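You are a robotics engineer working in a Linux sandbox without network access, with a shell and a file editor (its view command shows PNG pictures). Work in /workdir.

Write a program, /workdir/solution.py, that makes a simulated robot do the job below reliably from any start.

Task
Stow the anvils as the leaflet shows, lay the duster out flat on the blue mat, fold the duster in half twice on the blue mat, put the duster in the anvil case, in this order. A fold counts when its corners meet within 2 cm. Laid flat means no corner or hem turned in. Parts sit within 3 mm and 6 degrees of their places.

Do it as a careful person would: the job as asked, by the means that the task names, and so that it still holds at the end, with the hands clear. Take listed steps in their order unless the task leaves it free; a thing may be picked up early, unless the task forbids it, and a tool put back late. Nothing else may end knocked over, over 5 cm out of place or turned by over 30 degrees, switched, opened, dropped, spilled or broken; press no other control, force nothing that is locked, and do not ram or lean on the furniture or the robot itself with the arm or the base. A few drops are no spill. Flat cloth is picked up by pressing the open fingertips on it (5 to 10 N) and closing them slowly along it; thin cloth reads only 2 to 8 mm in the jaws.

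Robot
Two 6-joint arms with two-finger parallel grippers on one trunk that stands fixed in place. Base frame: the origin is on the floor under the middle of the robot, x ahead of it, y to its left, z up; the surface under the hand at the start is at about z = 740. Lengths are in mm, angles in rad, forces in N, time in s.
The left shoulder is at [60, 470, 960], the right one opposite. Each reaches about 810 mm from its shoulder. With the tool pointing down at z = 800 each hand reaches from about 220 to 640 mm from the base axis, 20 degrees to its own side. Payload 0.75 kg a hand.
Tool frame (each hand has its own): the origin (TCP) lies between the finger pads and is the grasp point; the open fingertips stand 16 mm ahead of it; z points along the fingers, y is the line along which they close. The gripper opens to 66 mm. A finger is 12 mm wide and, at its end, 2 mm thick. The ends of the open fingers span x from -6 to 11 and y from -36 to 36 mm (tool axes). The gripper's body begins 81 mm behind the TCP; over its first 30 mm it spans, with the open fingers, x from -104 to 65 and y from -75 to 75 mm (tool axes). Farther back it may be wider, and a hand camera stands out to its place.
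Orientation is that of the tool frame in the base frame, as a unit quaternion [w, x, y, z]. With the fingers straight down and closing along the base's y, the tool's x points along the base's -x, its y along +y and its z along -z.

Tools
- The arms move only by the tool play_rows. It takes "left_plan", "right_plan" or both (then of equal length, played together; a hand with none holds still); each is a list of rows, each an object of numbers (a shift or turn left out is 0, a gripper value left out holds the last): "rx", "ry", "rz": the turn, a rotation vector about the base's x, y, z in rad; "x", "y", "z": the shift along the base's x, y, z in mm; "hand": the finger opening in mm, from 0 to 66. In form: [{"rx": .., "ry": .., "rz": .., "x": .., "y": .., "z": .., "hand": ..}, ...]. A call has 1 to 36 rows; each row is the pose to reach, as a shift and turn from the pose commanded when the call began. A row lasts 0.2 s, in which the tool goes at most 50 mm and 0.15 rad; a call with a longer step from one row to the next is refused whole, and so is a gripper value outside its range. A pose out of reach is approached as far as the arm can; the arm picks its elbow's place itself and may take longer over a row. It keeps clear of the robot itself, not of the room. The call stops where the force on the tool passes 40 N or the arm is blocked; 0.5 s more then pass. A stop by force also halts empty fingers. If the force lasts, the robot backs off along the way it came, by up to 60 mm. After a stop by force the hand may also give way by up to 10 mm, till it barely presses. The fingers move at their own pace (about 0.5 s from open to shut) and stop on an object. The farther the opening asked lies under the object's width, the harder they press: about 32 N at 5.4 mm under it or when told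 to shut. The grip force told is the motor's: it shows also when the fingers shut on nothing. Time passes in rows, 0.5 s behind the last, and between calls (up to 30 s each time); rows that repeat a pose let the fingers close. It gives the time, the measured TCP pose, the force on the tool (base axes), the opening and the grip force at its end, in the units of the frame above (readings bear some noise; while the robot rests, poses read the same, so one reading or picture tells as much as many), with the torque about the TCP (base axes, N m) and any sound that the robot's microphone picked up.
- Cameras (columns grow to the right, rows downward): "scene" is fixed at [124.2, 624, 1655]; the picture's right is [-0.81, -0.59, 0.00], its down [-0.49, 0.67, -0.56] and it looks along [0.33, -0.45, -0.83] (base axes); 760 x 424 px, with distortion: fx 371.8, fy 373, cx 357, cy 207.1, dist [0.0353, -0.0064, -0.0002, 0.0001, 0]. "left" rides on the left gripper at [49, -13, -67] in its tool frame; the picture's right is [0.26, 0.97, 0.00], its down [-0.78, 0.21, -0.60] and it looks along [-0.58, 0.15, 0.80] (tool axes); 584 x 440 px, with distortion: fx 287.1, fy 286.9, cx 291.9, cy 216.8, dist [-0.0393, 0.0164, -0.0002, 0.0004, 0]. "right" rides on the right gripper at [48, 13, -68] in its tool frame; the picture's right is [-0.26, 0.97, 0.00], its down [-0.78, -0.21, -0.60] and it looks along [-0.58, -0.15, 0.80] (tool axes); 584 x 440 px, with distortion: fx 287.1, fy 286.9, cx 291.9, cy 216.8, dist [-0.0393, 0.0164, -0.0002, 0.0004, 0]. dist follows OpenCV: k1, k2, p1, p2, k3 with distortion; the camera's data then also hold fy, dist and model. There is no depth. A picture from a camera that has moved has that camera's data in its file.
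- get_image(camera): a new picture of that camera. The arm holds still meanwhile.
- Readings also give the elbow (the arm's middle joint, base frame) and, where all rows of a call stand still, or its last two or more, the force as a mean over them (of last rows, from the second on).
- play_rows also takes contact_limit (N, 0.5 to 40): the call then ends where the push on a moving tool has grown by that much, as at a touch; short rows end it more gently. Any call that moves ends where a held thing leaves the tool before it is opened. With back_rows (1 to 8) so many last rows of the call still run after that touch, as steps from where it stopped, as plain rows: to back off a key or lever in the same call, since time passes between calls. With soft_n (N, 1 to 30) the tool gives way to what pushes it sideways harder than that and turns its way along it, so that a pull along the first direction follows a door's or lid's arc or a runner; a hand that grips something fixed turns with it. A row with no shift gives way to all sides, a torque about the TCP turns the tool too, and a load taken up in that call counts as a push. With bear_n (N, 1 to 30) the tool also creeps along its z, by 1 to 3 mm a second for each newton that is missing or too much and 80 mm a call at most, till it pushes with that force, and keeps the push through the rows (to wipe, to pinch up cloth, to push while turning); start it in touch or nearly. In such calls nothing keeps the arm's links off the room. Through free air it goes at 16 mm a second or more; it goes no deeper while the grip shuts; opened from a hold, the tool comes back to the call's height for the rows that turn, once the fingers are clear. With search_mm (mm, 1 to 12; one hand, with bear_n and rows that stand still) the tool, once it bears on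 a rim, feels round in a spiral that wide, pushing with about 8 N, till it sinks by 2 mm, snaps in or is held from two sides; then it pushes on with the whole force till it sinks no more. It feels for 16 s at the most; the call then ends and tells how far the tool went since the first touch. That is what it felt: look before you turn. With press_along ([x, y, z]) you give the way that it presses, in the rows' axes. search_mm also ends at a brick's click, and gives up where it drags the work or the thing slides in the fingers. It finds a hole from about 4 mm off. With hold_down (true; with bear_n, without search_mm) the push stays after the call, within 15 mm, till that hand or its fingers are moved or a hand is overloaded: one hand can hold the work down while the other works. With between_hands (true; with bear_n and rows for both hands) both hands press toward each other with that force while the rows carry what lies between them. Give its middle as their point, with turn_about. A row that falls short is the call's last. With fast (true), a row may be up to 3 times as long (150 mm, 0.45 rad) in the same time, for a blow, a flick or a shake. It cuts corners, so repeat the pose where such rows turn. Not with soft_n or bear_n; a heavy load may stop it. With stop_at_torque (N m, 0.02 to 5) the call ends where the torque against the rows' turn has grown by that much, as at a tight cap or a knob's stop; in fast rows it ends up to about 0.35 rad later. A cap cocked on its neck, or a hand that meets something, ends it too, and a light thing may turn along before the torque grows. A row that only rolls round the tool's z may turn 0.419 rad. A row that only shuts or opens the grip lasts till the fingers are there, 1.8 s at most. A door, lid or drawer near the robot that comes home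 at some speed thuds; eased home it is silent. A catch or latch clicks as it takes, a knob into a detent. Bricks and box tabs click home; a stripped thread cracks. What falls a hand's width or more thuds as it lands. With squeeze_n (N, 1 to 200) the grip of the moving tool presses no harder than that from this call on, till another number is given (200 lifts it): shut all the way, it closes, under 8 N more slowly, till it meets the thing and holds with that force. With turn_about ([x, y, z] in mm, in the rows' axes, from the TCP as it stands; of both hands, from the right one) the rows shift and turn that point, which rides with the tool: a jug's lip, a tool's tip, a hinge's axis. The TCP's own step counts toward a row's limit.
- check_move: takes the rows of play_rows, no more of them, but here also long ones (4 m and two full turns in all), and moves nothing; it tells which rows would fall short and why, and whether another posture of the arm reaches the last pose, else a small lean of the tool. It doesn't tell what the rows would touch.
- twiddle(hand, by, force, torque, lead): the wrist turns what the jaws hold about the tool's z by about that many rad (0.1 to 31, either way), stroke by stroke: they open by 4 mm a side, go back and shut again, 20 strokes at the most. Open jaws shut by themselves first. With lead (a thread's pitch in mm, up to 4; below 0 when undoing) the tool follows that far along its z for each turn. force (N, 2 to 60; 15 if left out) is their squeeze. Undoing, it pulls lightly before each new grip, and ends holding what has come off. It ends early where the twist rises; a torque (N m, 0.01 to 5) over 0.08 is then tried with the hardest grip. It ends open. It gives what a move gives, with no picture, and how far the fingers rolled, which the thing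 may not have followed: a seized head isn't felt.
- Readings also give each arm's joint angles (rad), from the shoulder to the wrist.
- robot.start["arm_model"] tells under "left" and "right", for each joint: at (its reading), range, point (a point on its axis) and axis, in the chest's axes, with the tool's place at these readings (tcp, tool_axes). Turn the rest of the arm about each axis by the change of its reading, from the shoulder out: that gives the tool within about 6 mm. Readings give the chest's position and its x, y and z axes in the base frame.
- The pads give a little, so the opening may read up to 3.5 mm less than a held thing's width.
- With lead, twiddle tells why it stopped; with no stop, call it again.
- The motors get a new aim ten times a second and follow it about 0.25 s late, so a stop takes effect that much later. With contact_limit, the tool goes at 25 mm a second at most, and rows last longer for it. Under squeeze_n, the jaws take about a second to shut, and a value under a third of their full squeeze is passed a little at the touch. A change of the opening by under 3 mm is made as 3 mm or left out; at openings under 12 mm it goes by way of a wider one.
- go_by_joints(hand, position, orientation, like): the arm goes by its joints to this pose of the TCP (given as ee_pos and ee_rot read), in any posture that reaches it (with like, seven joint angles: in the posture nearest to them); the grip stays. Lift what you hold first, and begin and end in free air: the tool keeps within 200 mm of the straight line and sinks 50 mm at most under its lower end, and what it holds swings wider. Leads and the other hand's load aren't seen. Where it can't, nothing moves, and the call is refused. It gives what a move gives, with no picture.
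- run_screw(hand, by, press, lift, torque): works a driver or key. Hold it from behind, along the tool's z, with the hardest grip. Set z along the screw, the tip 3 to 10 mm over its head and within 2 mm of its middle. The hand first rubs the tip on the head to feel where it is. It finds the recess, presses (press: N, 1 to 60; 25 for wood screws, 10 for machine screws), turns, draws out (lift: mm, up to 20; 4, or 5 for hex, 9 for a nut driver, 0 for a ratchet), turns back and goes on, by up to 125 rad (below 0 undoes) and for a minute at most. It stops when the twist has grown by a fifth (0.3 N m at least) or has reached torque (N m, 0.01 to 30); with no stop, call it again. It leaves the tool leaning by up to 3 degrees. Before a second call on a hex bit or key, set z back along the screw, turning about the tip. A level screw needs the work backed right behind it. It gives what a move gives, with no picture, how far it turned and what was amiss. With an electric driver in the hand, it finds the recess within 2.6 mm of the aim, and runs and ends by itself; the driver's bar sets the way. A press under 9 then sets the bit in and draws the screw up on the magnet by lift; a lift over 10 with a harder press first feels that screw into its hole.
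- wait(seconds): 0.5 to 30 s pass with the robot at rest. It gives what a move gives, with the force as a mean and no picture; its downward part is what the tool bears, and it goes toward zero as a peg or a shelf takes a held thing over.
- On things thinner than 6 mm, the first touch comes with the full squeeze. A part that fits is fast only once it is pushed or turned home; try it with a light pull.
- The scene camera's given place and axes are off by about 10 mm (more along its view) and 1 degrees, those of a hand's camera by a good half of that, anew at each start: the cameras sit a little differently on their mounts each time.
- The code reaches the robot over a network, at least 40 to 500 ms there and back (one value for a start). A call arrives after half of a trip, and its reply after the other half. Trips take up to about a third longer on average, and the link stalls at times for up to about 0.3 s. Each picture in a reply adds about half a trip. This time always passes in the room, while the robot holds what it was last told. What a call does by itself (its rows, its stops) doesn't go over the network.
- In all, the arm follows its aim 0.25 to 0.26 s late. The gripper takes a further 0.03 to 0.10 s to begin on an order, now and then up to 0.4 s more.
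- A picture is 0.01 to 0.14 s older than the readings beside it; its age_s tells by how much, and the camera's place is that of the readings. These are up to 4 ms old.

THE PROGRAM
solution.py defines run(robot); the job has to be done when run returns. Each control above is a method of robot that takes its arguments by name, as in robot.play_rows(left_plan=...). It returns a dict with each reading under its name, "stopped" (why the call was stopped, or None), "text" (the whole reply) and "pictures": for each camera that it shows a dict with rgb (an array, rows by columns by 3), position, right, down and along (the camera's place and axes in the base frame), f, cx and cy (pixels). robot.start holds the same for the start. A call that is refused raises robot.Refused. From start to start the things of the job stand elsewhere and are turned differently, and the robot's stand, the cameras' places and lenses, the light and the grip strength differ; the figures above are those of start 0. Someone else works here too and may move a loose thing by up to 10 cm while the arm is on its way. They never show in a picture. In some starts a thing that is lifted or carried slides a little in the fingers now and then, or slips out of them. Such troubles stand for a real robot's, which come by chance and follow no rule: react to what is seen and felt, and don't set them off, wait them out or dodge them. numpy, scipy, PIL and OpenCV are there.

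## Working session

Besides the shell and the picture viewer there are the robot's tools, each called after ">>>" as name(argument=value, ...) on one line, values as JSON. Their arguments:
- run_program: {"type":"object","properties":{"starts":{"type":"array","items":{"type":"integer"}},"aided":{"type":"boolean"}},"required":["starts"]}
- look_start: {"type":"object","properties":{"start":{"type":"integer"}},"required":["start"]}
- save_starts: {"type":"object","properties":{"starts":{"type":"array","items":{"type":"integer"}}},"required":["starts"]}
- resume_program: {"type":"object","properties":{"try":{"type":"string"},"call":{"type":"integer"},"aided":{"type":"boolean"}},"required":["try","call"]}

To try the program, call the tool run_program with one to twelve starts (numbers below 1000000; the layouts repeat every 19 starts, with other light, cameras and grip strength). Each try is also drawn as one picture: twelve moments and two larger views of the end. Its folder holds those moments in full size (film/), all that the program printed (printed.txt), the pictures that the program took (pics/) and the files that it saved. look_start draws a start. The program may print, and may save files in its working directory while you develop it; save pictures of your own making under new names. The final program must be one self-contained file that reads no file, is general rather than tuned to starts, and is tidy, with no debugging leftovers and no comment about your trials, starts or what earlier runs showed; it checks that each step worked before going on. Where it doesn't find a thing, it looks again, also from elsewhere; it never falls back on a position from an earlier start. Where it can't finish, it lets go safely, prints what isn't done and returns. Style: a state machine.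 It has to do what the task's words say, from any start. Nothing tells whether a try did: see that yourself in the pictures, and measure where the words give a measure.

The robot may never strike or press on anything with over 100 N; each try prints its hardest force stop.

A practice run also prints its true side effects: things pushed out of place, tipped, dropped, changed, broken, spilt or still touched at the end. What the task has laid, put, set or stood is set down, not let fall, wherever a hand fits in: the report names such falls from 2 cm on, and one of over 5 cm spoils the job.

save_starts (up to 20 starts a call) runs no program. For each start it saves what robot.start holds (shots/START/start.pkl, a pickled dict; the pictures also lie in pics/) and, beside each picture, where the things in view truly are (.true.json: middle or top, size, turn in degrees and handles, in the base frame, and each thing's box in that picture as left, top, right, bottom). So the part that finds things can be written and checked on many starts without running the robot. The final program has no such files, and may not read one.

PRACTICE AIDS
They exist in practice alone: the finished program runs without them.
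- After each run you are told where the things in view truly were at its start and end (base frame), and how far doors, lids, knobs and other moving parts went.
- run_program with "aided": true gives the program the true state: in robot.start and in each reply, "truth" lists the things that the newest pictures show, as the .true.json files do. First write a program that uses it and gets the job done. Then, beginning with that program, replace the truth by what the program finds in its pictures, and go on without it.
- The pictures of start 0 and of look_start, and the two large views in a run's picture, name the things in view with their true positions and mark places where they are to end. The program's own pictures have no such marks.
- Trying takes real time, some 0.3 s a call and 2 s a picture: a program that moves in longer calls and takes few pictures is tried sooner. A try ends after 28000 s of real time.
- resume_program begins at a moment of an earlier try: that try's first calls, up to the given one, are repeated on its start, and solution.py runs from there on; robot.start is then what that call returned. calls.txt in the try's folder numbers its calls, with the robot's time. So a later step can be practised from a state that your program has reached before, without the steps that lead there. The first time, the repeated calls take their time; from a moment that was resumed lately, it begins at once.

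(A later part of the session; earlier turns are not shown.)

View /workdir/runs/063_start2/film.png

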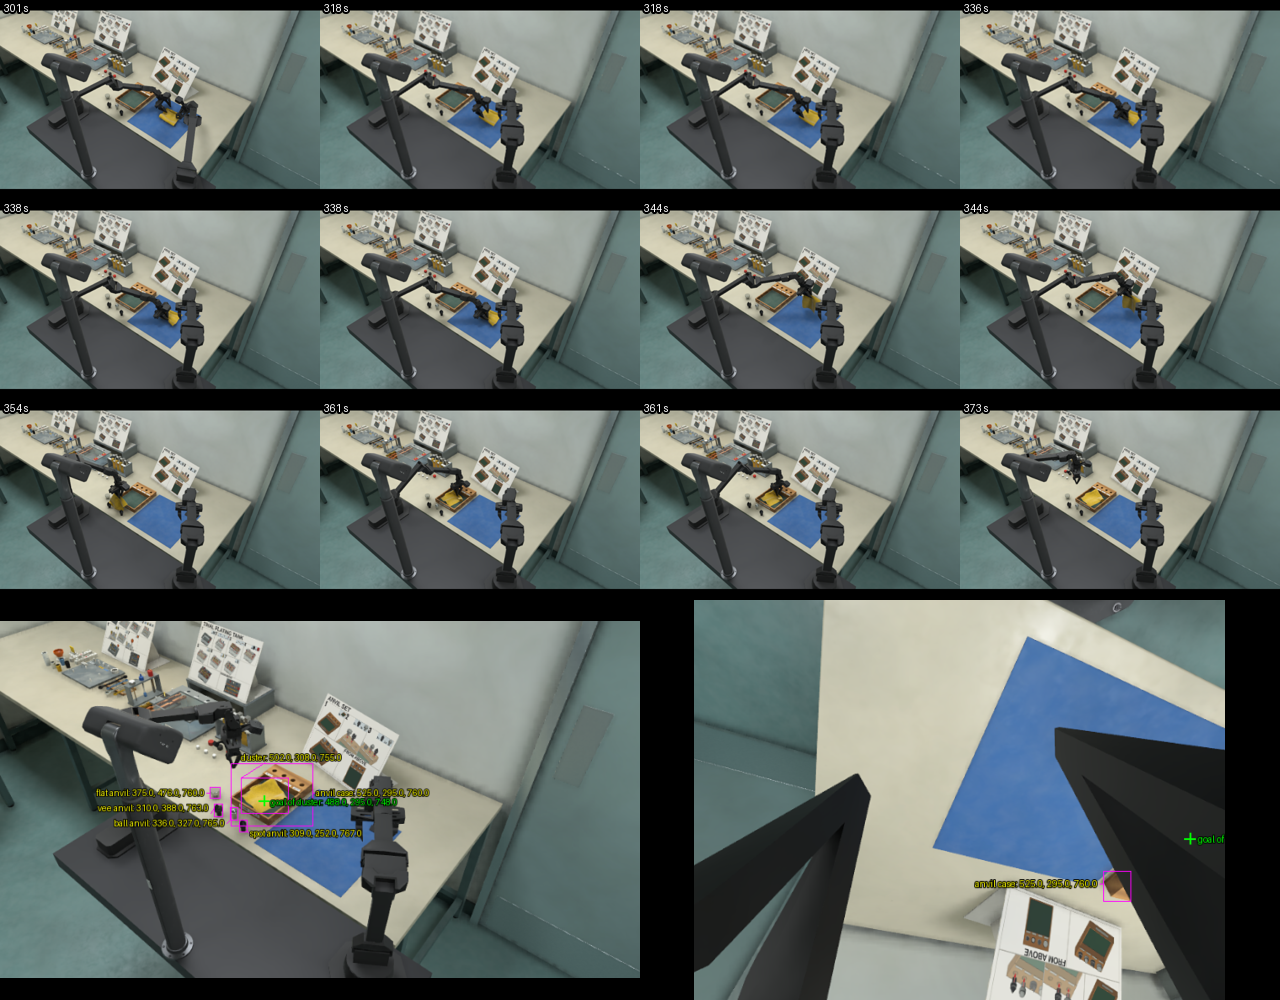

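```bash
cd /workdir; cp -r src tmp/src_063; sed -n '/def stow_duster/,$p' tmp/src_060/60_duster.py; cat src/70_job.py; cat dev/full.py; cat tmp/p.py tmp/resume.py; python dev/g1.py f 060 057 | tail -30
```

```text
    def stow_duster(self):
        """Gather the closed left edge against one finger, and draw the duster over the case's wall."""
        arm, rig, case = self.left, self.rig, self.places.case
        yaw, deep, gap = self.outline.yaw(), V.get('deep', 38), V.get('wide', 50)
        outward = toward(yaw + np.pi / 2)
        edge = self.outline.edge(self.middle, outward)
        _, axes = pinch_hold(arm, edge - (deep - 10) * outward, -outward, 0.0)

        def bite(edge):
            return Bite(at_height(edge - deep * outward, MAT_TOP + 1), axes, outward, 5.0)

        rig.park(self.right)
        rig.reach(moved({arm: bite(edge).hold(gap)}, UP * 60), gap)
        closer = self.glance(arm, MAT_TOP + 7).edge(edge, outward)
        if length(closer - edge) > 15:
            raise Hitch("the duster has moved")
        self.gather({arm: bite(closer)}, V.get('press', 3.5), creep=-1.5)

        axes = tool_axes(case[2], 12 * DEG)
        start, over = to_own(case, closer)[1] - deep, WALL_TOP + 14
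        path = [(start + 35, over), (-60, over), (-5, WALL_TOP), (79 - deep, FELT_TOP + 10)]
        bites = [Bite(to_base(case, (-33, y, z)), axes, outward, 5.0) for y, z in path]
        stages = [{arm: each.hold(0)} for each in bites]
        rig.carry(self.holds, moved(self.holds, UP * 20 + 6 * outward), *stages[:2], step=12)
        self.check_hold()
        rig.carry(*stages[1:], step=12)
        gaps = [14, 20, 26, 32]
        rig.follow({arm: [arm.tip_pose(*bites[-1].hold(gap)) for gap in gaps]}, gaps)
        self.holds, self.stage = {}, self.check_stowed
        rig.rise([arm], 90)
        return self.stage

    def check_stowed(self):
        self.middle = to_base(self.places.case, (-37, 0, FELT_TOP))
        self.survey(FELT_TOP + 6, 190)
        return self.then


# ---------------------------------------------------------------- the job


class Job:
    """The state machine. A state is a method that does one step and returns the next state."""

    MOST_VISITS, MOST_HITCHES = 24, 10

    def __init__(self, robot):
        self.robot, self.rig = robot, Rig(robot)
        self.anvils = self.duster = self.part = None

    def get_bearings(self):
        """Find the mat and the case, and learn the arms' errors by looking at them."""
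        rig, places = self.rig, self.rig.calibration
        left, right = rig.arms.values()

        def overview(arm, y):
            point = np.array([330, y, 1100])
            rig.take_aim(arm, arm.solve(point, tool_axes(-0.4 * arm.sign, -0.2)))
            view = rig.picture(arm.side)
            places.fit_mount(arm.side, view)
            return view

        for side in SIDES:
            places.fit_mount(side, View(self.robot.start["pictures"][side]))
        from_right = overview(right, -240)
        for y in (220, 100, 340):
            if places.begin(left.side, overview(left, y)):
                break
        else:
            raise GiveUp("the mat and the case are nowhere to be seen")
        places.update(right.side, from_right)
        for arm in (right, left):
            low = np.array([450, places.mat[1] * 0.3 + 120 * arm.sign, 920])
            rig.go({arm: arm.solve(low, tool_axes(-0.1 * arm.sign, 0.15))})
            rig.look(arm)
            rig.park(right)
        self.part = self.anvils = AnvilStates(rig, then=self.turn_to_duster)
        return self.anvils.find_anvil

    def turn_to_duster(self):
        self.part = self.duster = DusterStates(self.rig, then=None)
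        return self.duster.check_flat

    def run(self):
        state, visits, hitches = self.get_bearings, Counter(), 0
        try:
            while state:
                visits[state] += 1
                if visits[state] > self.MOST_VISITS:
                    raise GiveUp(f"the step {state.__name__} doesn't succeed")
                try:
                    state = state()
                except (Hitch, self.robot.Refused) as hitch:
                    print(f"Hitch in {state.__name__}: {hitch}")
                    hitches += 1
                    if hitches > self.MOST_HITCHES or not self.part:
                        raise GiveUp(hitch) from hitch
                    state = self.part.let_go
        except GiveUp as reason:
            print(f"Stopped: {reason}.")
        self.rig.park(*self.rig.arms.values())


def run(robot):
    Job(robot).run()
# dev harness: logs truth around each state; never feeds it to the job
def print(*a): note('  [%d] PRINT' % REC.n(), *a)
def mine(p): return to_base(JOB.rig.calibration.mat, np.array(p, float) - [*REC.things['blue mat']['top'][:2], 0])
def tcorners(): return mine(REC.things['duster']['own_corners'])
def wrap_state(cls, name):
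    f = getattr(cls, name)
    def g(self, *a, **k):
        n0 = REC.n()
        if name.startswith('check_') and cls is DusterStates:
            c = JOB.rig.calibration
            REC.extra['%s@%d' % (name, n0)] = dict(state=c.state.copy(), spread=c.spread.copy(), mounts=dict(c.mounts), holes=list(c.empty_holes), white=dict(JOB.rig.white), middle=self.middle.copy(), name=name,
                arms={s: dict(aim=x.aim, goal=x.goal.copy(), way=x.way.copy(), aim_known=x.aim_known) for s, x in c.arms.items()})
        r = f(self, *a, **k); out = []
        if name.startswith('check_') and cls is DusterStates:
            C = self.outline.corners(); out = [length(C - np.roll(C, 1, 0)).round(), length(C[:2] - C[2:]).round(), '%.1f' % (self.outline.area / 1000), self.middle[:2].round(), '%.0f' % (self.outline.yaw() / DEG)]
            if 'duster' in REC.things:
                T = tcorners(); REC.extra['truth:%s@%d' % (name, n0)] = (C, T)
                if name == 'check_flat': out = [*out[1:], 't%.0f' % (REC.things['duster']['top_z'] - 744)]
                elif name == 'check_first_fold': out = [out[2], 'D-A', (T[0] - T[3])[:2].round(), 'C-B', (T[1] - T[2])[:2].round()]
                else: out = [*out[2:], *(T[[1, 0, 3]] - T[2]).round(), 't%.0f' % (REC.things['duster']['top_z'] - 744), 'MAX %.0f' % cdist(T, T).max()]
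        if out or name in VERBOSE: note('%d' % n0, name.replace('check_', ''), *out, '' if out else getattr(r, '__name__', ''))
        if name == 'check_second_fold' and V.get('pull') and not hasattr(self, 'pulled') and (T[0] - T[3])[0] > 15:
            self.pulled = 1; self.stroke(self.right, T[3] + (-20, 22, 0), T[3] + (-24 + (T[0] - T[3])[0], 19, 0), force=3, step=6); return self.check_second_fold
        if name == 'check_flat' and r != self.fold_once and REC.log[-2][1].get('clock', 0) > globals().get('LATE', 9999): return None
        if name == STOP and r != getattr(self, 'tow_duster', 0) and r != getattr(self, 'smooth_duster', 0): return None
        return r
    g.__name__ = name; setattr(cls, name, g)
VERBOSE = ('right_anvil', 'let_go', 'check_case', 'smooth_duster', 'lift_corner')
V = globals().get('V', {}); STOP = globals().get('STOP'); SKIP = globals().get('SKIP')
for cls in (AnvilStates, DusterStates):
    for name in list(vars(cls)):
        if name.startswith('check_') and name not in ('check_hold', 'check_seats') or name in VERBOSE: wrap_state(cls, name)
_held = AnvilStates.look_at_held
def _held2(self):
    b = self.held; _held(self); a = self.held; t = REC.things.get(a.name + ' anvil'); c = REC.things.get('anvil case')
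    if t:
        w = a.carried(ORIGIN, self.arm.pose()); p = to_base(self.places.case, to_own([*c['centre'][:2], (c['yaw'] + 90) * DEG], t['centre']))
        e = w.place + w.axes[:, 2] * (t['size'][2] / 2 - 24) - p
        if a is b or abs(e).max() > 2.5 or abs(w.lean / DEG - t['tilt']) > 2.5 or t['tilt'] > 2: note('  [%d] held' % REC.n(), a.name, 'kept' if a is b else '', 'change', a.middle - b.middle, 'err', e, 'lean %.0f' % (w.lean / DEG), t['tilt'])
AnvilStates.look_at_held = _held2
def probe(self, tag):
    if self.stage.__name__ == 'check_flat' or list(self.holds) == [self.right]: return
    if len(self.holds) == 2 and self.right.tip()[2] < 752 and self.right.tip()[0] < 450: return
    REC.get_image(camera='scene'); T = tcorners()
    if len(self.holds) < 2: REC.get_image(camera='left'); note('  ' + tag, '%.1f' % self.left.gap, *(T[[1, 0, 3]] - T[2])[:, :2].round()); return
    for a in self.holds: JOB.rig.look(a)
    R = self.right.tip()
    if R[0] > 450: note('  flip', *['%.1f/%.0f' % (a.gap, a.squeeze) for a in self.holds], 'DA-R', *(T[[0, 3]] - R).round(), *(['CB-R', *(T[1:3] - R)[:, :2].round()] if R[0] > 450 else []))

_hold = DusterStates.check_hold
def _hold2(self):
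    _hold(self)
    if globals().get('PROBE'): probe(self, 'pinched' if min(a.tip()[2] for a in self.holds) < 770 else 'hangs')
DusterStates.check_hold = _hold2
_stroke = DusterStates.stroke
def _stroke2(self, arm, a, b, **k):
    note('  stroke', arm.side[0], (to_own(self.place(), a) if 'force' not in k else a - self.middle)[:2].round(), '%.0f@%.0f' % (length(b - a), heading(b - a) / DEG)); _stroke(self, arm, a, b, **k)
DusterStates.stroke = _stroke2
Job.MOST_VISITS, Job.MOST_HITCHES = 18, 3
def main(robot):
    global JOB
    R = globals().get('RESUMES')
    if R:
        now = np.r_[robot.start['left_joint angles'], robot.start['right_joint angles'], robot.start['clock'] / 1000]
        key = min(R, key=lambda k: length(R[k]['joints'] - now)); R = R[key]; note(key, V)
        JOB = Job(type('X', (), {'start': R['start']})); JOB.robot = JOB.rig.robot = robot; rig = JOB.rig; c = rig.calibration
        c.state[:] = R['state']; c.spread = R['spread']; c.mounts = R['mounts']; c.empty_holes = R['holes']; rig.white = R['white']; rig.wait(0.5)
        for s, d in R['arms'].items():
            for k, v in d.items(): setattr(rig.arms[s], k, v)
        robot.keep(R['start']); robot.things.update(R['things']); robot.extra['start'] = R['start']
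        def again():
            JOB.turn_to_duster(); d = JOB.duster; d.middle = R['middle']; d.stage = getattr(d, R['name']); return d.stage
        JOB.get_bearings = again
    else:
        JOB = Job(robot)
        K = {0: [484, -240], 1: [490, -375], 2: [557, -354], 3: [546, -207], 4: [493, -366], 5: [427, -396], 6: [524, -404], 7: [468, -336], 8: [537, -457], 9: [445, -344], 10: [520, -275], 11: [440, -310], 12: [481, -409], 13: [540, -427], 14: [553, -424], 15: [437, -294], 16: [484, -308], 17: [494, -379], 18: [464, -344]}
        lay = min(K, key=lambda k: length(np.array(REC.things['duster']['centre'][:2]) - K[k])) if 'duster' in REC.things else -1
        own = {}
        for ks, v in globals().get('VS', {}).items():
            if lay in ks: own.update(v)
        if globals().get('VR'): own.update(VR[int(robot.start['pictures']['scene']['rgb'].sum()) % len(VR)])
        V.update(own); note('layout', lay, *['%s=%s' % kv for kv in own.items()])
        if SKIP: AnvilStates.find_anvil = lambda self: self.then
    JOB.run()
_grip = Rig.grip
def _grip2(self, arms, gaps, **k):
    film = V.get('film') and gaps[-1] == 0 and list(arms) == [self.arms['left']]
    if film: REC.get_image(camera='left'); self.look(self.arms['right'])
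    _grip(self, arms, gaps, **k)
    if gaps[-1] == 0 and JOB.duster and min(a.gap for a in arms) < 0.8: note('  EMPTY', REC.n(), *[a.side for a in arms if a.gap < 0.8])
Rig.grip = _grip2

def tshow(tag):
    REC.get_image(camera='scene'); T = tcorners(); note('  ' + tag, 'CDA-B', *(T[[1, 0, 3]] - T[2]).round(), 'MAX %.0f' % cdist(T, T).max()); return T
if hasattr(DusterStates, 'spread'):
    _spread = DusterStates.spread
    def _spread2(self, *a):
        if globals().get('PROBE'): tshow('freed')
        _spread(self, *a)
        if V.get('close', 1):
            arm = self.right; self.rig.look(arm); REC.extra['close0'] = REC.n(), tcorners(); self.rig.park(self.left)
            p = at_height(a[0][arm][0] + (22, 12, 0), MAT_TOP + 50)
            self.rig.reach({arm: (p, tool_axes(arm.bearing(p) + 0.3, -6 * DEG))}, 0); self.rig.look(arm); REC.extra['close1'] = REC.n(), tcorners()
    DusterStates.spread = _spread2
SKIP=1; PROBE=1; V=dict()

import base64, zlib
RESUMES = pickle.loads(zlib.decompress(base64.b64decode(b'eJzMfXk8Vt3XvnlKSIlmMkSGzELOvs0iRRJKmed5njKHFCFCURHNGgwVqbPNFcpYaZIQDeYyJPJz9qGnZ/p+3/fz+f3x+qNuZ+9zzt7rrLP2ta517VsE3cmvjNRUxE9omnACi6ScgoWPr5W3r3Sa3uHYNOIY/fzvvnZpCSvd/dw8gyQsbDy87STc/Fx9nay8va2C0hJYLbztbDzcfXy9/Wx801LTEuhRz7QERndbsktqmh5VTJo6tXVaXNruNGE9aj2JmDRHpgR6W98gTzviFBr7rWnxR8hW2gTqbWk7d+7UnZv/Qf/oUfmmWcerec4PdHxWZ87BPBwYjUy4sd10BrGKgLa4xBuAaNAhOXkDCnDd/aZPdxkwOi2bGOVIAAccfDk5d+wDdLlLj7AcewO3S46+3p96C76hbF8f7asFz08xHuFSswZMPK8VPQ5shCwBm7zCPacAB2fLS7sKugp92lgrP7/3YJfHxlvKfB7gVoPeI4c5P0hV00d7ijYc5jqElR5+eRdMmfj3KzyqAPHL1OIfgSDge3XqzON8A2hYNSPbI+IAn/n1f4/ZcxpecLumphWdBkzeDHFpVR8DAUGuFMWeMsBtIubWNVEOOgoeKNdF3wLy3MLTdD9twKfD3wNPMzvAAeYyrYJqfnCASfRr4TrGCv7uqA8zTg3Q19UsTGPnS7B/aIbSNyIDlZaGbW1s8AJ7e8RjeaoCQCZ7r1ug4Qsw1WbrNjR0AT6xmtsw1RxKMeIo7iqgKFYkXVtXfJbKF1w9Ujsesi6CsnNVspiNrzfFu0ru8j1Rb5A2b/kEBh9Pbzsr2zRHRkcW4kk6sv56jnoSsWmOK+LVeNWoqG5In5zMVuMA+R8cln0a8MBa/Z6PFPKHY258DCB1OcTs3fflHtM7gyfK8zzuEmvFhsF+Yc9GQfjA+M69j2oqgLtil/TKTi6gyey48fKaLPw2V/fp94N3sHSVfEP1djvca5fUy1jxaJChJih5r2sXYFC6YRnpLAovUL1rSbx1GBunS354d7QSP3OB/kD3BC04bGHXfk9jEF+55OftlaWrYb//jlV+zT04tWxqenhiLr45SvGk0tUcLCmVWfXJQy/8kEzi3MvyeJxz4IWozpM0bO0VOcfuTD5g27gpKcqZGXQUpjtvVKrHpeJ3Fn+7Z4yFr6ps3gsD8Ct7ehQSS5ZiPny0QRyPoiFvEL0l9w0p+OPhDft4Gy6wz7zPzK4zEm88yraRSfs4VlQtaTL8pAfvbqnN0njFBHU1tt1/c5EPHpuTUl7rZQrbZ9cW20hHwq3GZQ+zZb7hZdMfcnZu9QFNnm6CARVR8OG++kMi+t/we12jzISdS3NO0mT0M4EvItnXxRlm8O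dOBmNMj2/i1p84NJfMPMV4hE5tU95bjQ8ZW3dpTm2Dpo2PhahYl4J7Jqs60ndJASFMyYrz7FHcXf794ZGyfPzczQ09m2gtMal1Y/Hb6QygjRJraO56Y5AdUpi6nMsT8K/nvjC+cgznpc5+YtE1hFPH0GASJrl4+KRq5473AoA2ZFbgapYaDJVYt1LvUzkezzrQW/Q6BTcQ1Kt/p3YUi9deWueb5I33X/KmpLj44B4pTZzSrtK4UVx5wT39QSwlXOjVSR56aOlSoNT6sR6n5z+5dv9VfuyJ6KNg/XWmuHO1xlqLu/0P2Ldmc1NtVQXa9v0WphWG8NDFVpeDMq8xi2vuPOy5Vvg1xgulB2mPYDd6hDiepZXj9rt/lieNd+ND029u9FiM48dYzJioBS3BsDbDEt33ttC1ZaO2r38Dvp+vz0VeyQnQViTdcuy1g8qtz86+mGnAnc5UDxL+vDIkB9n5mYV/LiWHHVRledFrgiLM76kW4xLeMZzPpqCosrcTo418aK9npAjMW4Q+Szarg4QXEaL5j2XBTQttbsaJ29hgsdiE+8t3eDMc17bI8sZVsiU3OJpZgQvrlG6pMDhA8PFzU9lFS1DCVrviVMZ7PCWYMngqrQ0fCGa+g+mdw6v6qFW2ySmBk4OdDNX9EuDY8dT0vE0N2GgI22hw4wls5HusgCFbCq56eZtsY08INjGhvUFzszfWKn8x/N45Pfwk9ckKkbz3+Im2y1eZ9bnBvrTj2LZXPzDvC2V8L+r1sPTJbGqF8INYrEGT6fGMjgd+NtlfujKNoOqzaarJUBtw6rhjM8vkJNYi80mxRM0Ou2+31axIPAJ3DhvceedZPWbEbn9kyHcc23locIKOnxHsELW2FMzyhO2SwbvxWD+gu0Uy4crEKyxdf642TCQIWvDaxAg+8ge7o5w5XQZeYS78q1HcaOyTQ/68y8AZ2bmIq+JN/fYRLHUjt5Ow1CNsT67tnCzoxjgPj9+TeW4AFZmipkdSNOG1z2ZeqmtXgy2z0jzedk/wNYpMl9Zx5+JRzzmm714JwBtYE2/IFaiD1ek5sa3mduBs9bUX93Q1IF+mvhD3txasKVPkA+NAF67jlL7/PWcl/qKX7vBrEQ6YH/ruSqzKWlhLX0wZ463BRtptJkolsvE5Y9MDlhwnsXZKYf/yvQH4zFrta5tWOOL9VXzP3tz0wmVfn6e37pjFLKi08FuMnHCpmP0un+VTuNmt18wfX2thiszp0XrUdvhdrwMtOTYtKoYsl4tvx7FDhwODCo2ztjA6b+gcltyDZ//4vjPwUiD+tnj28lP9BEyENXZj3ska7JFmJKvMtR/4h42xX2/UzOD2+W4z62Os4altHE5vX2jBzQzm7bWF7ZjPWfETt4AHNPXP7Guwp8AbanqyEvbt2PeerSg+U3msQHHD7BDpzyvyuJCdbyd/vfFN7Rt2coPsHZ27d/CBmWUJe1xlYEzplS91hjtgOm/6rdPU6tBURr3poHk4btDsxRmofBp3Zh30Lyk2xGs/3NHhDniFNY5S9ErLKWBvvL1Ys0MgbA7h+7SrLRWLoOtnW5v/EmcYvnioattFTNhhNpGyThWubgPK59qkweXy< truncated 53795 characters >QHw2Cc3AzvxPkZ+P+Ucgbrx8Ww37mONsPcQ56VfVKa2kXUp9tvmVFvDhh8jiDmV9tGH+/PXGTytFP2J4bxzgcD6/BS79bHmQ368Cls1V8/c+XYkfnxLoOMa1GRX3bS4rWmhLLq71jx9bpobSJXdHFI+XYouWCqjXp9/D5Oq3npUtd8YQ1PDKBO66hSEsP/yruVELcN/DEupCtKGqV+bKyG6G48a3Z1fVzPmBF5WI3QjPEiYnwKJn2AD1CYaRYl/u1Aro+TnQOfq5Ah844HDWZVU2cepd77lOaKtGzy+pw7qYmtPPWjetrdtQQLduCxiWrVAkFNSnoDxLrxNzIvtUutVoGsp9y8aYk8PyrPh0B/llonSPwop3mwsDXCY84A4/U/iB3L8lveNXWQd0tJr0U6sHEeIVTZJ1yKoTCz/V5LIDrnAoFAG84hT24QJ6DzVJfLcj8bJYpDnlDm/Uw7OdrTtsgzgslk1kXL2RDh07yXgt3C8UajikzfdobgykkBqX3nQnDvVY842hpTsQlXOa6lLOkY41bMgdUauYTqbuKGKothImxULNk0ZoubCFL4KNclaP4HH3RjNiJ4xgtl0qhk8wKPLxfpXCxpD/inRgOzLA2JBiyA+K9JhegfWbXT+wKP4wdWV9WrHT7OP7w/J4acSs6Ira091BQEgcSV/Lg9mtgIaxdYh7I825H6dsNpNYW+KCPp2nVGTu+YjXFwqiI4yhRoS/vc8feD4XGc4mWVX/FXjxMhj6s3AXJCLI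/yKd3CPpWeeGNl8l+yr6s/HMkz8/zMjmR5J81bLSBF5WOH51F8nVSLzYCjySXOCxI8huXL4vQknU37cCGIrIeDGHWhjplqNQS8PO8rIWA6675O9STeMOgvLmKPAclxb+Vkvm5L/flJTJvnH9TB/sZ7WOHONsUXRe9emYIs5mk1TWS68Q9n+yvV7NKxeVrizDH8Bu4Q19JbeGy83jvkWs8MdY//k68qQc9fWgI1ydr4jrsJRHPoVLvaHtLLMjde8WmD3ewqiMHHrVvtML7N4yWyrWtIOaxOWddaVpFFEmu4NZbvAnhEhPzo4O6sb265Qu8vr3Eg++Il24u9MPEM5smN6ydj1L3L+914uAjyrUmjyfT/6hfVOJTL8psQITweZFTnpexM4KnAxT26aJjbhJZ2ks3oAPGfdt5T2Zh1xWCod+tVOC8kuzDXjbXgv5gXvCgONm3UmCav5Psp+xtrGkkeX5vj/ITJP9M9AQBLxouKQh8nVtr4h2SR3IdHwF+Izpe9wtZd9NEpUE9+IpmB9Qp7LuuA36+/IEPcN3XL/qAN+6aEHAOvjtbAPk5bXcG5A3NWwqwnwvZZ0OcX7ooF80Jeo3teTUSLd6SgOkv3BWsHPEQ50yeEA1zuYaNanfqokExlBqg5DbH0ZgoGXZ2vtclg663sl1TYvHFCobvXRpsLsS5ltBfdelbg9UWHBUWZFZC+Ut2JV/fvgoxNV6Uflqgg9T51Fnv2RbgGU2W0ZpdOLbEo7+u2vwsdvOgD+/efRLoY7FAS7MKNyFsPZeYuGlACH2VCrrlYkp8pdv43jcyA/ftGD3dvE6LYBHbPK/9vCmR6nDNLK32Gl5c8BB0BUpKQs/IfvfcqHnQh42/NQj9wXmRj6BvtV+Y6SXZT3ERuQg8/8peReCf9VE18KKlY67A133Xro4heaS3NDvjD3/oXGHHRwt1d3fSU6gHt4rMgjrFLFVCh8TPExOTgOtOKvED3shrmoBzcGKwmJnMz682noa8kXrxAOznYwKjEGdx67k06fKlmNxt7uGnT1Mx2nchk9ZeSfjOCrpHfbvECYFFb27Sc4qg84L+3Dt1aFDOxAiHQGAIJnAlQWwgPwWfU8IseOyyBbbOOsJ148ov2HGmullvSkUIPEd1XkuHPJG8/9u9J/7ReJO9dZPD+0u4/ZzvbIdOReAvrC/QRcYOYw9znQPoTiugssLgxzsD2NGnCzzq7PukkOyFa09umHthiNaYPVVzFrKp2p8lZrcMBSosNrC2CsAc6D+CfkO+d9FWUlewfFUV9LvfhXBDHzbbdHks2R/kaBlNIftW64e4oZ/yPVkeeH5bb/E2kn+eND8BvOjClP52kq+7XeqSTfJIc2v8gN84d84N6u5cWm2oB0v3+nuQdcotfguMxM+upz8ArrPsdge88cRSC87BKxbPIT8viqfyRhw3tZ9PZFBxDgv/JBr4sAXbltNxKm7xBfzRNkf3xysXE/cOTpoUtesj3tUcOb6HFYiMbBlHGqZLeCjt5s4JvrNYqBdTqh9uhrltvOIsd2gIE1QK3px3V5roPMIo2a29heh9g72b7LmJCzVM6u6LSsCH113/KmcfhxvoFkZUHOdAUcKFS8vdNFHICtmFNglCqCyR68XZAnXEGmWRe4EIxj5ZCiP147PQiv52Q+dmdVTp43k6ij0c65G1A50MS0q9DqnfGGNs7CZ1BTo+8zaR/e7Wwv6lZB92r2RGE9kfLBSQ5Cb7VvTcjmFkP6X65IbZJM8fpyIYTvLPDkbqwIuu9q1Mdd/Kih1s4o4geaSdZRjwG3XLB6DubhwwgnrQpTnSgaxTRjQqAD/v9tsMuC58oMKHxBsLgmjgHFRNT4X8XD57BPJGx9ZQ2M+rTr+EOHOFtdFWyH/DGgY3HLjhPAflL6jwtv7EhjTEB/xobgiitk0tsgwXA3C54+82ZK06jy2/HKHHSzOGuyzvzSvayI8EnF729vzY3/PUDKv5JcWIkDRO43qbMCwy9MMpqdwEfKXfE8KlPQ2rZCq08+hYhrR2XJeWPy9H8L1v0HlmtpI4Xrnqhth8aSK3OlWyOj0HZ92cs5FNVJaYtUJVJKZEnnDbUo74NHPxxquNoEfSsCu3IHUyCYZHQL/xKKHrIqkrOKESBv3uw6feN5N9WLmnX9rJ/qB7JBP0re7OM2ch+ylFIl8ekzy/Xe2XYJJ/tk/EIoydDuGDDPOBrxsV2AI8ktc7qS6S33DhnLAi6+43eDULWQ+u656EOuXI+UnAzx+uFwKu23Q6FfDGpqircA56sVH5WeY+lTccban9HDJhDnE+IOvw0vJZK2IbYuSU+FaKcpt19oUsz0TsqSP5x+VEkYvRRYurRxWJ79Enzj2OvYAdZeSxzE4qQeeLju/QUUxHzOz5Lql6tWj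jihjN9YrfsNfrtq5RjNVBw/RtJd0x8wllW1PLEJ1Y4nTdPpvCt3eJhtzT5mf4HhKXFwvnNB25RxQ9Yrf0my1PzKmX2B2/rIJgPyassjGgnJhwp93/WEOBWHo2GnRfQToPC0g9Uhy7JuhkMtfZgH7Di2El6AoC1p+BfndrRlkf9GE3fXch+4MTYSkPyL7VvXtLlpH9lGK/rcDzz2nJBv7Zc4ke8KKL32wHvi5Mtgx4JI/Eq8BvcGQ6QN29exFVD+r3VkOdotxjBfj58/cCwHXSRALgjfpb1DloQUPlZ+cYKm8YsVL7OeoNFeca1fGlmvO6kYmKd4SrfzbauPTkavfVE7hh0WafTW9kUJylSytbRxSe5I7LnOC8jY5b3/N2kW0glnSuTdK6V0ew0uwr0ogXJqJ6atuPFYgRD1/kxGQUChF8H20G9FbHonL2MwWNV64RgSmCs7KYqomPlbX3Y59XIGl7/tUngqQJzf0imup6JcTt7eusHn7+sbcTJYNdNaQJznu6oK9zaBFyInVf2apFoEdatMcLdDKxyadBv5HBWgy6gk+Hyj3Jfvea+Co3sg9r0qDJQ/YHa7XOQN/Kg4X2DdlPETC1bulRC8IC0xmBf44PpXjRc0Qz8HULVBSAR7o8N3CI5Dd43+6Euptt6HwWWQ+K+nhAnbK7OQnwc5GfEeC6+DdHAW8sOegF52AYovLz2oivkDfW31wJ+9lgBxXnjKUh4ff6XqMcFn4Z2fEx3Onw1dt+gvOIu3u/GajfuIEF1b2unTUQhSL3q8nEqN8gwuvEhDe96kOtVi3WB94vRoFEuOOsgcWElLrZcNzr95jHxnPOr19kEO5mcWe870Wgt25safkSN4lNUj07DDdcRHyrv3ZxzRUilnAknPDfmkqcfKz4PflaHArJX3VYS06EGE64BzpGr8aroK9bsHXeNlL3JXzMHvRIIltXg07GMbsV9Buv74Rlk7qCNZfGXch+95PQ96fIPqxx/RboDwozXYK+VUCh0RWyn1KgfRd4fiFjE+CfU9EN4EUFhVoYSb7O2ZIReCSmrADgN7wH26DuVrxyAOpBbZWTUKfEdxUCfr5VyA64jmPWGOCNlEzqHMxb2wr5meEilTcYjf1hP3O180Kc1z06vTxN9B7m9LGPWS72HF6pUMlTwb8LF+Sti5jT0oZx5X1xnUxiQu+9SuWcZOSIw+bn5rTk5GPJehfk5ormYU8Ohsn67zPF7PlP+QuL8aJGuaWTLIZcRFeJ7wKP46PY2KWwhV2BDMQRnYVZsoeOYy5ru0sXXKrFyoVojn2In0WI7qw7HX/PEVOKcQG9KOPLdYykjrGg1Ab0dRqu6qD7kmfYA3ok6TvOoJOR6dgF+o0+OQS6gj0fZKHfnWdMQB/WgHsz9AcnzfwayL7VIheaBrKf8kkyFnh+qfAY4J9925yBF229kHyE5OuCjlQDj8Q2ew/wG58OKUDdbczFBfXg42tUnTI4SOHnLXEUrpNgoPCG4WgvnIPiG6n87GlJ5Q1WzUzYz9lpVJxbQmsNeKRrMY/I59457Xuw77QLPZ0KmIjOUdPRi/UihOIDwf1VWgaE8bLVD+hK8jAT2qw8pqMVeCCz7p5eQ0fsdeFzKyulXmyBxOeOTlte4vyx1Y7jtzjRoFbWkHSDBFI+6phQ622BX75YxpT3nQ11zX1jzDApgdKaNOQCLtpj2XNYR0hd7mi/nAGpFz1U7LyC1DG284pmk/o6ZQXsFXbh/Yq83kROUo9U1H0witTJSMYxLhR3PIrFLGA0JXUFJwrqjpH97qUOdUfIPmzNFy96kdbLK/DG+MNk30rcfXKS7KfgLSOKJM/PHd4hqh83VrLpna4IyYvmJnZnkXxd9bDDJ5JHWi4eFkryGwdEc/LJujvL7m0zWQ/uKWa5RtYpeW95AT97beQHXMeZQeGN+d7MseQ5aGDJD/l528uQNWTeeH77IeznwOp7EOfK5sElB2aPYUP73lcts3qCVY9a612xqcBbrxvt2eZShutkL/WybdyIy3t2PT6XqYK/sDj3KkpRCy/0HAkzpKvA5mFpPprxXfjpXGZXet0ePD7GWh0fu4Wfys0s4E41xAfS1RPfpjzDW2W/H66yLMUrjDJb1fcb4JcNm0H/LEajCbpcSdoB0IsG80ksJ3WMu3QHQF83GPagmtR9cYmngx7J9qEK6GSyvJlsSf1G3rf7y0hdwanhIQ6y382hluNF9mGZlpyG/uDDCSvoW/nVu98i+yl8q5hSSJ5fqM4mneSfuQIXAS8aw/oG+LpzA03SJI90/AvFb2z7PAx1N2ZA1YO49j6oU0YljwN+Lqygzydx3cklvIA3qphvwzl4Ju8d5Gc9z2jIG4sVeWE/16RdrCTjLMPD94aVS1Obu1T4yPO6Z8RGDYl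mtqoExGr4utpQVYzQV9zT3RO+BDnvui5JL+GPujgfBogsOE9YvFtFu3dDHvE9XsiU6auidstXg9LmL4LauZ8rXu1miEahHjxd0XaS2vl+NYPISVi75EJHfhZNNIpYIgc681rjo+tJ/fPTAwdBl5vZ8An0ogWHboKO8ePp3aCvI+4b+ZC6r9hT7qBHOrjgEuhkTBbogn7DpHYr6AquccwuJ/vdC545Qx92o85p6A9OZj2BvpW59gHopyzNLgee/9AWDeCfxY28gBdVSvAHvk4v/xPwSEvWHAV+Y5fJDqi7t2nch3rQ6/NJqFPQ/jrAz81iHoDrRLdReONUgQacg2+zP0F+HssxgbzhcnahEbmfedu4Ic67GQ6f+hgirH2Dn389SstGafk9T0+ekiGiXzidNvBWQ8lyaU8EDqwh7sXuFNv2Op8wpd9TaZyfQ5i0VdkV591Bne4HEh5cW6yduYo/ecvOTYSghiNtAnMXcnptIl60e7E2Uui0U+2zJG4Nm68l9fwxSUFupM583U1tW1L/fOyaKehyD6zAQC8qufKYJqlj3JojYkzq6+LFlp0kdV9fzfNlST3S5gp5H1IncyrSQZTUbwTrRNoI3T6JJ+wJgX73SmwI+rD5zi+hPxj4SWNW/YO3GBGThZP9lH1fOoHnvz/3dBTJP2tiSsCLnrSKB75OFlE8Up0rxW888VaDuvuMG1UPcmushjolazuFn086ULjOrp7CG/S3qXNwawqVn99tFthL5o0vdgywnycrpCHOOy5fWevJSqs9GGWQ0pXPQhR88QwqW78a9ZUWNKgMDGDl552CY7+3EfrztSNL9pQREhX7GtmO5xHbGdR23hjFCdznzg5ZLjbCayJiFi52ifBmM3NaLEwQQWMxZj2M/ER/lBHMTVw8fDWZ1PNfCxaSJ3Xm9dnSoH/elckPutyj3LYOpF6UxiG4ltQxtkxqg74u82AZ6L4mLvGHkHqkdttAUVIno84xFETqNw5eHgNdwaxrXNDvrn5QzEX2YfcnXI4n+4OP8tlfk32rsuX10E8ROJUFPH9rx2ZFkn9mvhIHvCjPYoqvC09QAx5p4O048BvFH6i6O2pyyIisB++nRkCdkulH4ec0RgrXFTlQeOPMmC6cg51fjU6Q+XnvtU7IG/cevYb9zHB9DcT5mtNETcHX59jpEknH/qQf9Z5CY1+9fTQmPl+zkGNQCfkm9m4+8XwOkff9+AabBzIoq/hph8pVZWQirrlNdaUThrnRHNXbIokmT52ml5qjgqTa7hxiYPLH9pyYd4ucTzHVsLlGzk0Y3WYyJ/X8SnmP3EideV5Hry2pf15fvoKD1OUOe0mDXlSXtgV0jJbfPEBf16YbB7qviPHboEcS1Z2fRepkSkoVQL9RfeoF6AoWDY5Av7spYSSO7MPOqeSH/uDWgqfQtxpbi0E/RaGeB3j+01djgX/WX0nxog3hFF/nU0jxSKdCKH5jvWMX1N3VzlQ9KPO+BuqURp0IwM/hRhSuMx++DnhjqWVoG3kOZr62g/y8N+ko5I2eGmo/c96h4lxq0Bhg5tSBWWVxmplfOohvTWzVC5iQJNz437BoHJIhJtU8NTibVIkyV5GbZSy6RFfcKcuQMwfxd4H5eTH1soRL9gJkc20Vkf7a3U4kNhrf2k/NAdmqmsN8Sv4wTSc5N8HaFA16/lzJ7aAzd7uhBvrnq7G3QZcbV3gQ9KIfSjgpHaPLU9DXXbW6NEnqvngv0tKReiRLtoOgk0nEmUG/EVBzHnQFcz/XQr9b9uE5Y7IPS5vyHPqDxK2v0LcS5JeEfkpm927g+bFmWeCfd64fAF6U+dxsdpKvW7f2BvBI9pufUvzGnnKou49LUvXgS57zUKeEs50D/FzboA64bs0YWw+JN5ifZcM5ePVpKuRnfY7F98m8McrcBPuZee17UzLOq9yq2rV52NCt48HhJjvZUTetn9tZZXqizdZ8JafDdqRXtslDr80HjfBNuI4MfsXWXd7iFEd3lDBlZNO2C/ZDHjQh+64/+4o1tMyHeSt1rUqYAzLcuRvmU1pPCMLcBH5pPuj5txV1PCJ15jIbylNJ/bPN23rQ5X5l4pxH6kVlBYtBx+ijkeVI6uvOovfnSN1X+nJKj4TqGEEnIz88WUXqN3pUJueRuoKUwRM0n+KqsEuBE9CHjdybAf3B3MBA6Fu5vuqCfspLHYrnb35J8c/VRgnAixryUXzdty23gEdqG6P4Dc6Nm6Hu5k6k6kFfA6pO2RbZBvhZX3ntaRLXHXnyAPBGyTl7OAdfJFL5OXYOlTeSKqj9rNkVCnHu72f5lnW7GZ3r7y00HV+O4g+slOWzO0WoHnWhSSrNRjyNC862mXAQq7cRURo+7ui8RdCLwYAsxH6eizWAj5Mwe8oPc23m9FU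65LwVregFmAPiQLkwn2LmpCNAzk14sKp/q/S9j5dqyoDO/MSZGNA/m3+6BbpcXUwY9KKma1eFkDpG/xcVJ0vEzbDPo5TuKz19zlxSj3RL1A50MtlWEqDfuFXycgOpK3gyRvW7L9574kX2Yfu5m6E/WN7hCX2r3Fot6KfIRVA8v2cKxT+HCFC8KJdHJvB1L3GKR+LToPiNlRoXoO5230fVg0WrqDrFviYP8LOrEwJc51i+G/BGQzaCc1B03lvIz2YJvZA3ij4chP0clFgKcV6PL2K03tWM2peuKi8pqEKCQ4JSjKfvIZ359a3zNGRQX1d5n3DrHbRKGtFvWFiBHA68CmtYKIsulFTB/KDB5CyYa9PslYN5qy6+vlPkHJDa8lswn6KzMuEszE2wqYCevznMFnTmtC+eg/657GEM6HKfu23lJfWiVwyW+ZI6RuUtlL7utcNu0H1t6/fHSD1S/KC3G6mT4bjiZETqN5REdUFX8Jj5DfS7u6ryoQ+befIM9Adjmr9B36rOeh70UyI7/IHnX6ooDfzzF4MHwIvyd1B8nbWKMPBIkkXzgd/Y2uUMdff+Th2oB9lq013IOkVemcLPLlgm4DpuiR2AN9LljsI5mG7qCvm5pHAt5A03PWPYz8U7VkKcx7rT0zy+KWgf3PxsvdBqGu3EtT0708uPoL0b+9XyHeS183bNcnmXRavNrT23VYXlKBJ6Ts1pdrHXwPygZGUFzLU50Lw/Qc5bmeyn5oC+3PRMJOdTiP2aMDdxS4O2htTzO/NcsCN15lekGED/fHuxG+hyLydsiLvfmI8rlFM6xmIJSl93693GNFL3leAvAHqkTKv7oJMZx3lBv9ErUAi6AoPGI9DvPkyzBvqwliYJ0B9MMVgGfasn3gugn7L7HMXzP2EQAP55WEsIeFGDjRRft9X+OfBIVXMjgN+Q1sqHuls1Q8iQrAddK4ygTpGXpPCz5zMMcJ3GpnbAGy/2i8E56HRlI+TnPaOekDe0OBfDflazfAlx1qm7O/zgoJz2/HCRhY85IhFfHPdWc8F5paIiuNiObfLaa+7cMJ4vEIlm7aLmYQmOp6XknKbQGxeYH3w0fx/Mtc3erg3zVuESS8XJOaA9le4wn7LqOSfMTdSNvDcg9fwe1VWgM+e2FwX984li3YOkLvdRxGPQi47PCU0ndYx+/t/ukPo6F93qJ6TuqzHIaiOpR5IN7AKdTMViKdBvNJ0vAl1BIg0d9Lv5Xl2EPuzxlg3QH/SrS4G+leZHQ+inXDWKB55/ozkb8M+LlgoAL0oEUnxdCyvFI0X67QV+YwetRjFZd3sqVEE9aGq4GOqU/KeFgJ8nTq4BXBfElAF4Q6JiDM7BQ+XsVH4ur4K8Ycn6FvZzmSUV59tz4jaf82VEASWur6tO+BFC1gPzBRui0DUDunwhW0YUd64C5o7HlhcT5Dwsnd8NmNM88K5+kpwfrLw7D+baUtfzvyLnrY5PNsEckEJBB8yniB02grkJozn0LaSef+u5i6Azl8t5U03qnyXvU7rc3O8soBd96rn4Hqlj1JyVcI7U11kvE1lJ6r7yPK+DHqn3UgXoZHY8sgD9xoj/EtAVqPKFQr/bvu8b9GF1wvWgPygwKgV9q4OXK6CfIjBfCnh+o8NiwD+/NDgPvOieTyeAr5t4iAOPRC/54iLJb0y+XAh192TKQagH+bT8oU75EjZ0hMTPzIKXAdfZN2wFvOGRnAbn4AfOSsjPbCPvIW88oxOA/Uws8oA4J/Qyjli5KGlbxQWeS5nNWroryXYDu6UfsYCFmu/2SNkNc8cyH3bBPCzjiDnMaRp1pcD8YHmurhE519bEdwvmrZRY+2AOqOBJygA5n/Ks/RTMTaQvdQM9P5cFU2QsfTXetYfSP19wpXS511bmgl7U/ooE6Bh9l6uBvm5CZj/ovubTi4IeKbsJB51MB5Mi6Df6SyRBVyAcQPW7neN3Qx92cRvVHxz2Eoa+1WN3IeinaC6ieP6JGkngn/2kZgMvOqDeD3wd47Vyd5JHkmSuA37DJIqqu+nZraEenBNwBuoU7gYuwM+5z+YDrrsrGAF4g1FrBZyDuZX0kJ/tl1B5Y/l5aj9rPvWFOL/63jBHjl9B+85bDzymMQoFVbHAHL3jOwZqvrtWD+aOk0KzYR7Wd811mNOcK/UO5gctA3hgrk3DpgnmrRZVHYI5ID5iTiU5n0Lj5AZzE3sfMe0g9fxJDZTO/Ntl1WhS/6x1SwR0uVavMkAvariJgZ7UMQa9uAv6OutJQdB9HVA5A3okgbGFoJNZ+rYf9BuWxRmgKyAs+KDfncLqDH1YfLwE+oNsO2igb3XnK9VP8Y7VBZ6/O6oW+GdOVT3gRTVilJ6RfB3v95fAI7250w38RpXIOai718dVQz0oet0H6pS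Q/CDAz0b2HIDr2hJeAt7gzmGDc3B9EJWf21ZSeUO1cwvsZ99sKs41z/dG3CmibCBiXi2i7hT5x34QcL/EKp4l89y0vi/S156vskcwN0GmlHaM86r/sXW/tFOgXmpws2M4dL7AQ0S/2WnFGF8fkZVTt2+NSBfhvnf3lerhD+i4nlKlqWkN8hG9KXF65B6qCQ49vlXkJHErun+L4f0uIux8bH5I93/tBzH1Aa4oz+OqsdLX7jo5vHbitai2lp24XujhX/tBTH0A85thDzuKHxJ591n9HSreENGl46eMj3QRJw1O3Pbt+oDEhg7sZXxWQ/hd2dnzyaiCGFpdtuIaCkIMS1g2TSh2E09b5vmPx/4P+0Hozv7f84N417Vx1SvJjavKNTHKD0Lpr36hww4IwzzGiM2rmkesVkWU6/wjP4ipwO+ZtfMyjZ239pFFr6xE9dZStwX9Kz8IcmWev/aDmHov9fkBWfh7H+2XkkOzfTyESuvO348/w/xrf4KpP/LXsWdsEc0xaGcWexiP3gc0qMPJ/zGnGRWaHyyNu/IaFWd9inbbWYe+r+/vjzzVQzjYErLfYl4TJTdZs+xFH6AzJ8PDzNb8Iz8I6h3lu1Nkec1oe1CMC9aqf/8jcn1Nu8EnrR9pKpnUvyt/hbpj5HanN3Uh5SJXnqtJf+8HMfVrp/bWjCWBt+mKroWtmeg/fv4rPwhdKuAObn+5JabiXdzZY27U46Nda0JjrvreplSfO7nn07vgfxLvjDaLpwl15SiuC9+sHfGRuCuxPMNA6ALqmLPe5VrMW6K9Vqtm1IggknjVSo/YdqJDpbMdVzB1EiO8jYnjaneIOMJCJPjZ22k/iMA/XepPYdnt3n3AhK0dIQOp4G6FD8isfWKBhV8/6o+pHzRs6US++uNpqxI/oQDLmMKB9GHKD+L03/3W9crnHkVN9P87P4iY2b/0g8j4lR+EkpIKZQShIatB/qOgKKvwp34QlInDjOMBuCD8wQ8CngSmA4p/4gahCC9T/JUbhPy/cIOQl9VQANsEJWXF39wgVH/zPFCB/2ooKP2nG4SKCvkEJWVVyg1CUek3b4af3CAgIjIKGoqyamRk5JVIp4w/c4NQ+UduENOeCRpT4fkPL4gfD1OWGwq/coKQ/7dOEPA7FRV+M39QVv/JFEIFFqOmqPoHJwgVarlK6hrwVEVleVn1P3eCmI49aQQh/3/GCOLo4NSVvJvdpm7IDE/6nU3Dz4YEjtM+BH8wJEBTXgV/YgQx7Ucwc3EumvEj+KMRRPT0rbbR/8gIgrqs7r8ygugn/QaMqvRRC9yEy/3TlaiDKxxTnzCv+OknI1MXF6N+NaPKyx8T/sQIYoft1F10zsnTRhACU4H8EyMIl8XUNa2lexZO3dcabv3XRhBHp00a/o0RxMzqp403fgr8H40gUALlsjAT8L8zgpgK/X9nBNE7baxRRzvPsHiryk+hHgZviHs//2QT24+P/fnHq5bvtBbInPNnRhB2FHbRL3Wdum9QO2rHlJ/JnxlBzJiSzLyL9unpT/v/thHE1OfU3jG97v/ubljzqT/fvzWCeDb7P66FbZ89dReji/bU811yplc2fS1sx+y/vxa2czb515u6m9WhazZc9Ng9+y+vhZ1ZzO9uhJ1ZzdFpc4BDttOrmb4RdmY1v7gRFlajvf1vV/OzEQS1mp8vg51ZjZPj1As2Tn/umctgZ1bzi8tgqdWYef/dan42goDVzNwDO7MSb+omV/3S4xHTK2Gb2hl/NIKYekqpy/Q7/M4rwX3aiMFnOtYBsT89HDB9k6rP9IefvvUUHvab2iWlh19OP/wnRhDUVaF/fg+sx/TyZq6U9W/9n3j/v/ns/3EP7Acqbf4W8397BezMBvjjFbDUd+JnlwZqj/18+ysj3d8bQcy8xR+NIP7JW/y2ef76gtmZt/jFBbO/e69fbOOpZf8jI4h+25j9LIfMf5ziHexOH5l7fj7FsbdC568u//kUJ6/zX5L941XkNfKezf//GEH82S31/50RxA77KTziPO2Q5LjvJyuHw4ZTP91tNfWfQz9fQ+/MOYUmradtsQ65/WQj4Tx76u76zdJTz7ObOqX/pRFE376i0BMSYvqo+1CT4OdX4f/qnvq/eTXRvT9kVYwPw4/n7U4aZdpXrI9SYvo6c4KS/smrkV+GlLyF4nZ9Imga9/5TI4ij01f3z0DxNVN/118aQcyAcl9NySq39JvUMhzrJLcm8DP9ZAQxtR7qM049d+anf2UEwT2VXlAv6ZbWf4ZEbLbSET6/w2cVj9UDrIz0CWPfhZVcIpd//MSGyTtvJeOPV6kF51QHG+xy4KX7f94IQuS3Jf6ZEcSffYf+OyMIuymvlVLXDdNWDqcp7E+BhaSpVzvOn9oPh77+9PA0zird/Xj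q4YM7fvqCukx9s0p3T0x9xbYbT3mtOCz77RP+8SvyeyOInhnM/eTZYOBE0b8zgvj1q1Fv+s25rEtv66Me6UvurvtF9IlSPtWudwKrpl/dxbtrWTP5amayEtMnTDwJA6+6SOrhgMXrjm1rzfrpP78ZQSjT/d4IQnX6dPyt3hKYCsvqfCpqDuq/ReU3I4iZL9V0+UnVv//5pZpeA/XwjJfeH1f2sxHE89n/1AiilAru/w2w7/B6imi0pfsPxG9H9/eIfyfd3yN+e7qfEf9uOoADe+j+EvE7vPt5Rb+D/TNL+gXsn1nSL2A/LGkG9v/1kmaMIAZ+t6Sfsf/Mkn6B/WeW9AvsTy1pGvv/9ZJmjCCGfl7STAEws5wZI4j102/1CyOIqaWX8sw89xT1XOrhaVC7vXT64aSfHv7Np0H7z17tO12oi838cuonvzOCoIqTvzOC+PM3mP6ktjOB/50RxLQlnq3t9MO/M4Jgm3p4y8yrC6eX97sC4CFJFTmmOTsw0P0U+H9bBcxshT9WAdT3ZMYIYu7Pb/M7nP7b3/ivcfrM+/wCp//uDX+x5ahf/p9GELCu34wgZhYVkjT14WeMP2aMIGYW9QsjCGpRVqV/s6h/bARhrBakY9vzCj1JdVzB/OQ3I4h7QxI24WX9yI30e8h8hUL2945nfOpCpB1E//EvhHMUD53l/PY/GEGcBxzVj86uIl/RiejAYeLTlDHEMPHAvqXXYdljygjCWfZ/AeqMGbE=')))
57_0 r F8 1 2 2 -1 0 g4 l F10 -1 1 0 -3 -5 g4 | biteA 35 dC -5 D-A 19
57_1 r F9 1 2 0 -2 2 g3 l F6 -1 1 -1 -1 -1 g3 | biteA 36 dC -1 D-A 15
57_11 r F7 1 2 2 0 -2 g4 l F8 1 0 2 1 -2 g8 | biteA 36 dC 2 D-A 14
57_14 r F7 3 2 -1 1 0 g4 l F9 -2 1 2 -1 -6 g2 | biteA 35 dC -2 D-A 14
57_15 r F11 1 2 1 2 0 g8 l F6 -1 1 1 1 -2 g3 | biteA 36 dC -0 D-A -20
57_17 r F6 1 1 2 1 -4 g4 l F6 2 2 0 3 2 g5 | biteA 34 dC -14 D-A 107
57_2 r F9 5 4 2 2 0 g4 l F7 0 -1 -1 -1 -1 g6 | biteA 34 dC 1 D-A 12
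57_4 r F8 2 0 1 -1 -4 g4 l F8 0 1 0 1 2 g6 | biteA 38 dC 0 D-A 16
57_5 r F6 1 3 1 0 0 g5 l F6 0 3 8 5 1 g3 | biteA 36 dC 0 D-A 10
57_6 r F7 1 1 -1 -4 -3 g3 l F7 -1 2 0 0 -3 g3 | biteA 38 dC -5 D-A 20
57_8 r F7 1 2 1 -1 -2 g4 l F9 1 1 0 0 -3 g3 | biteA 37 dC 2 D-A 17
57_9 r F9 1 2 2 1 -3 g4 l F9 -1 0 -3 -1 -5 g3 | biteA 36 dC -2 D-A 26
60_22 r F6 1 4 4 4 0 g4 l F6 1 2 3 2 2 g4 | biteA 33 dC 2 D-A 6
60_25 r F10 1 3 4 3 0 g5 l F7 0 4 5 6 5 g9 | biteA 35 dC -1 D-A 14
60_26 r F10 1 2 2 4 0 g4 l F7 -2 1 2 4 2 g7 | biteA 36 dC 0 D-A 8
60_29 r F11 4 4 4 3 1 g4 l F7 2 6 2 4 -1 g3 | biteA 36 dC -1 D-A 6
60_31 r F8 3 3 3 0 7 g3 l F8 3 5 6 5 1 g3 | biteA 36 dC -3 D-A 29
60_32 r F8 2 4 4 3 0 g5 l F8 -2 2 4 4 -1 g3 | biteA 36 dC 0 D-A 2
60_33 r F8 3 4 6 4 0 g4 l F6 1 5 4 1 -2 g3 | biteA 35 dC -1 D-A 5
60_34 r F7 2 5 5 5 1 g3 l F8 0 2 2 4 -2 g3 | biteA 35 dC -3 D-A 1
60_35 r F11 3 3 2 1 -2 g4 l F8 0 0 4 3 -2 g3 | biteA 36 dC 3 D-A -9
60_36 r F7 0 1 1 0 -2 g4 l F9 0 2 0 2 2 g6 | biteA 38 dC 0 D-A 9
```

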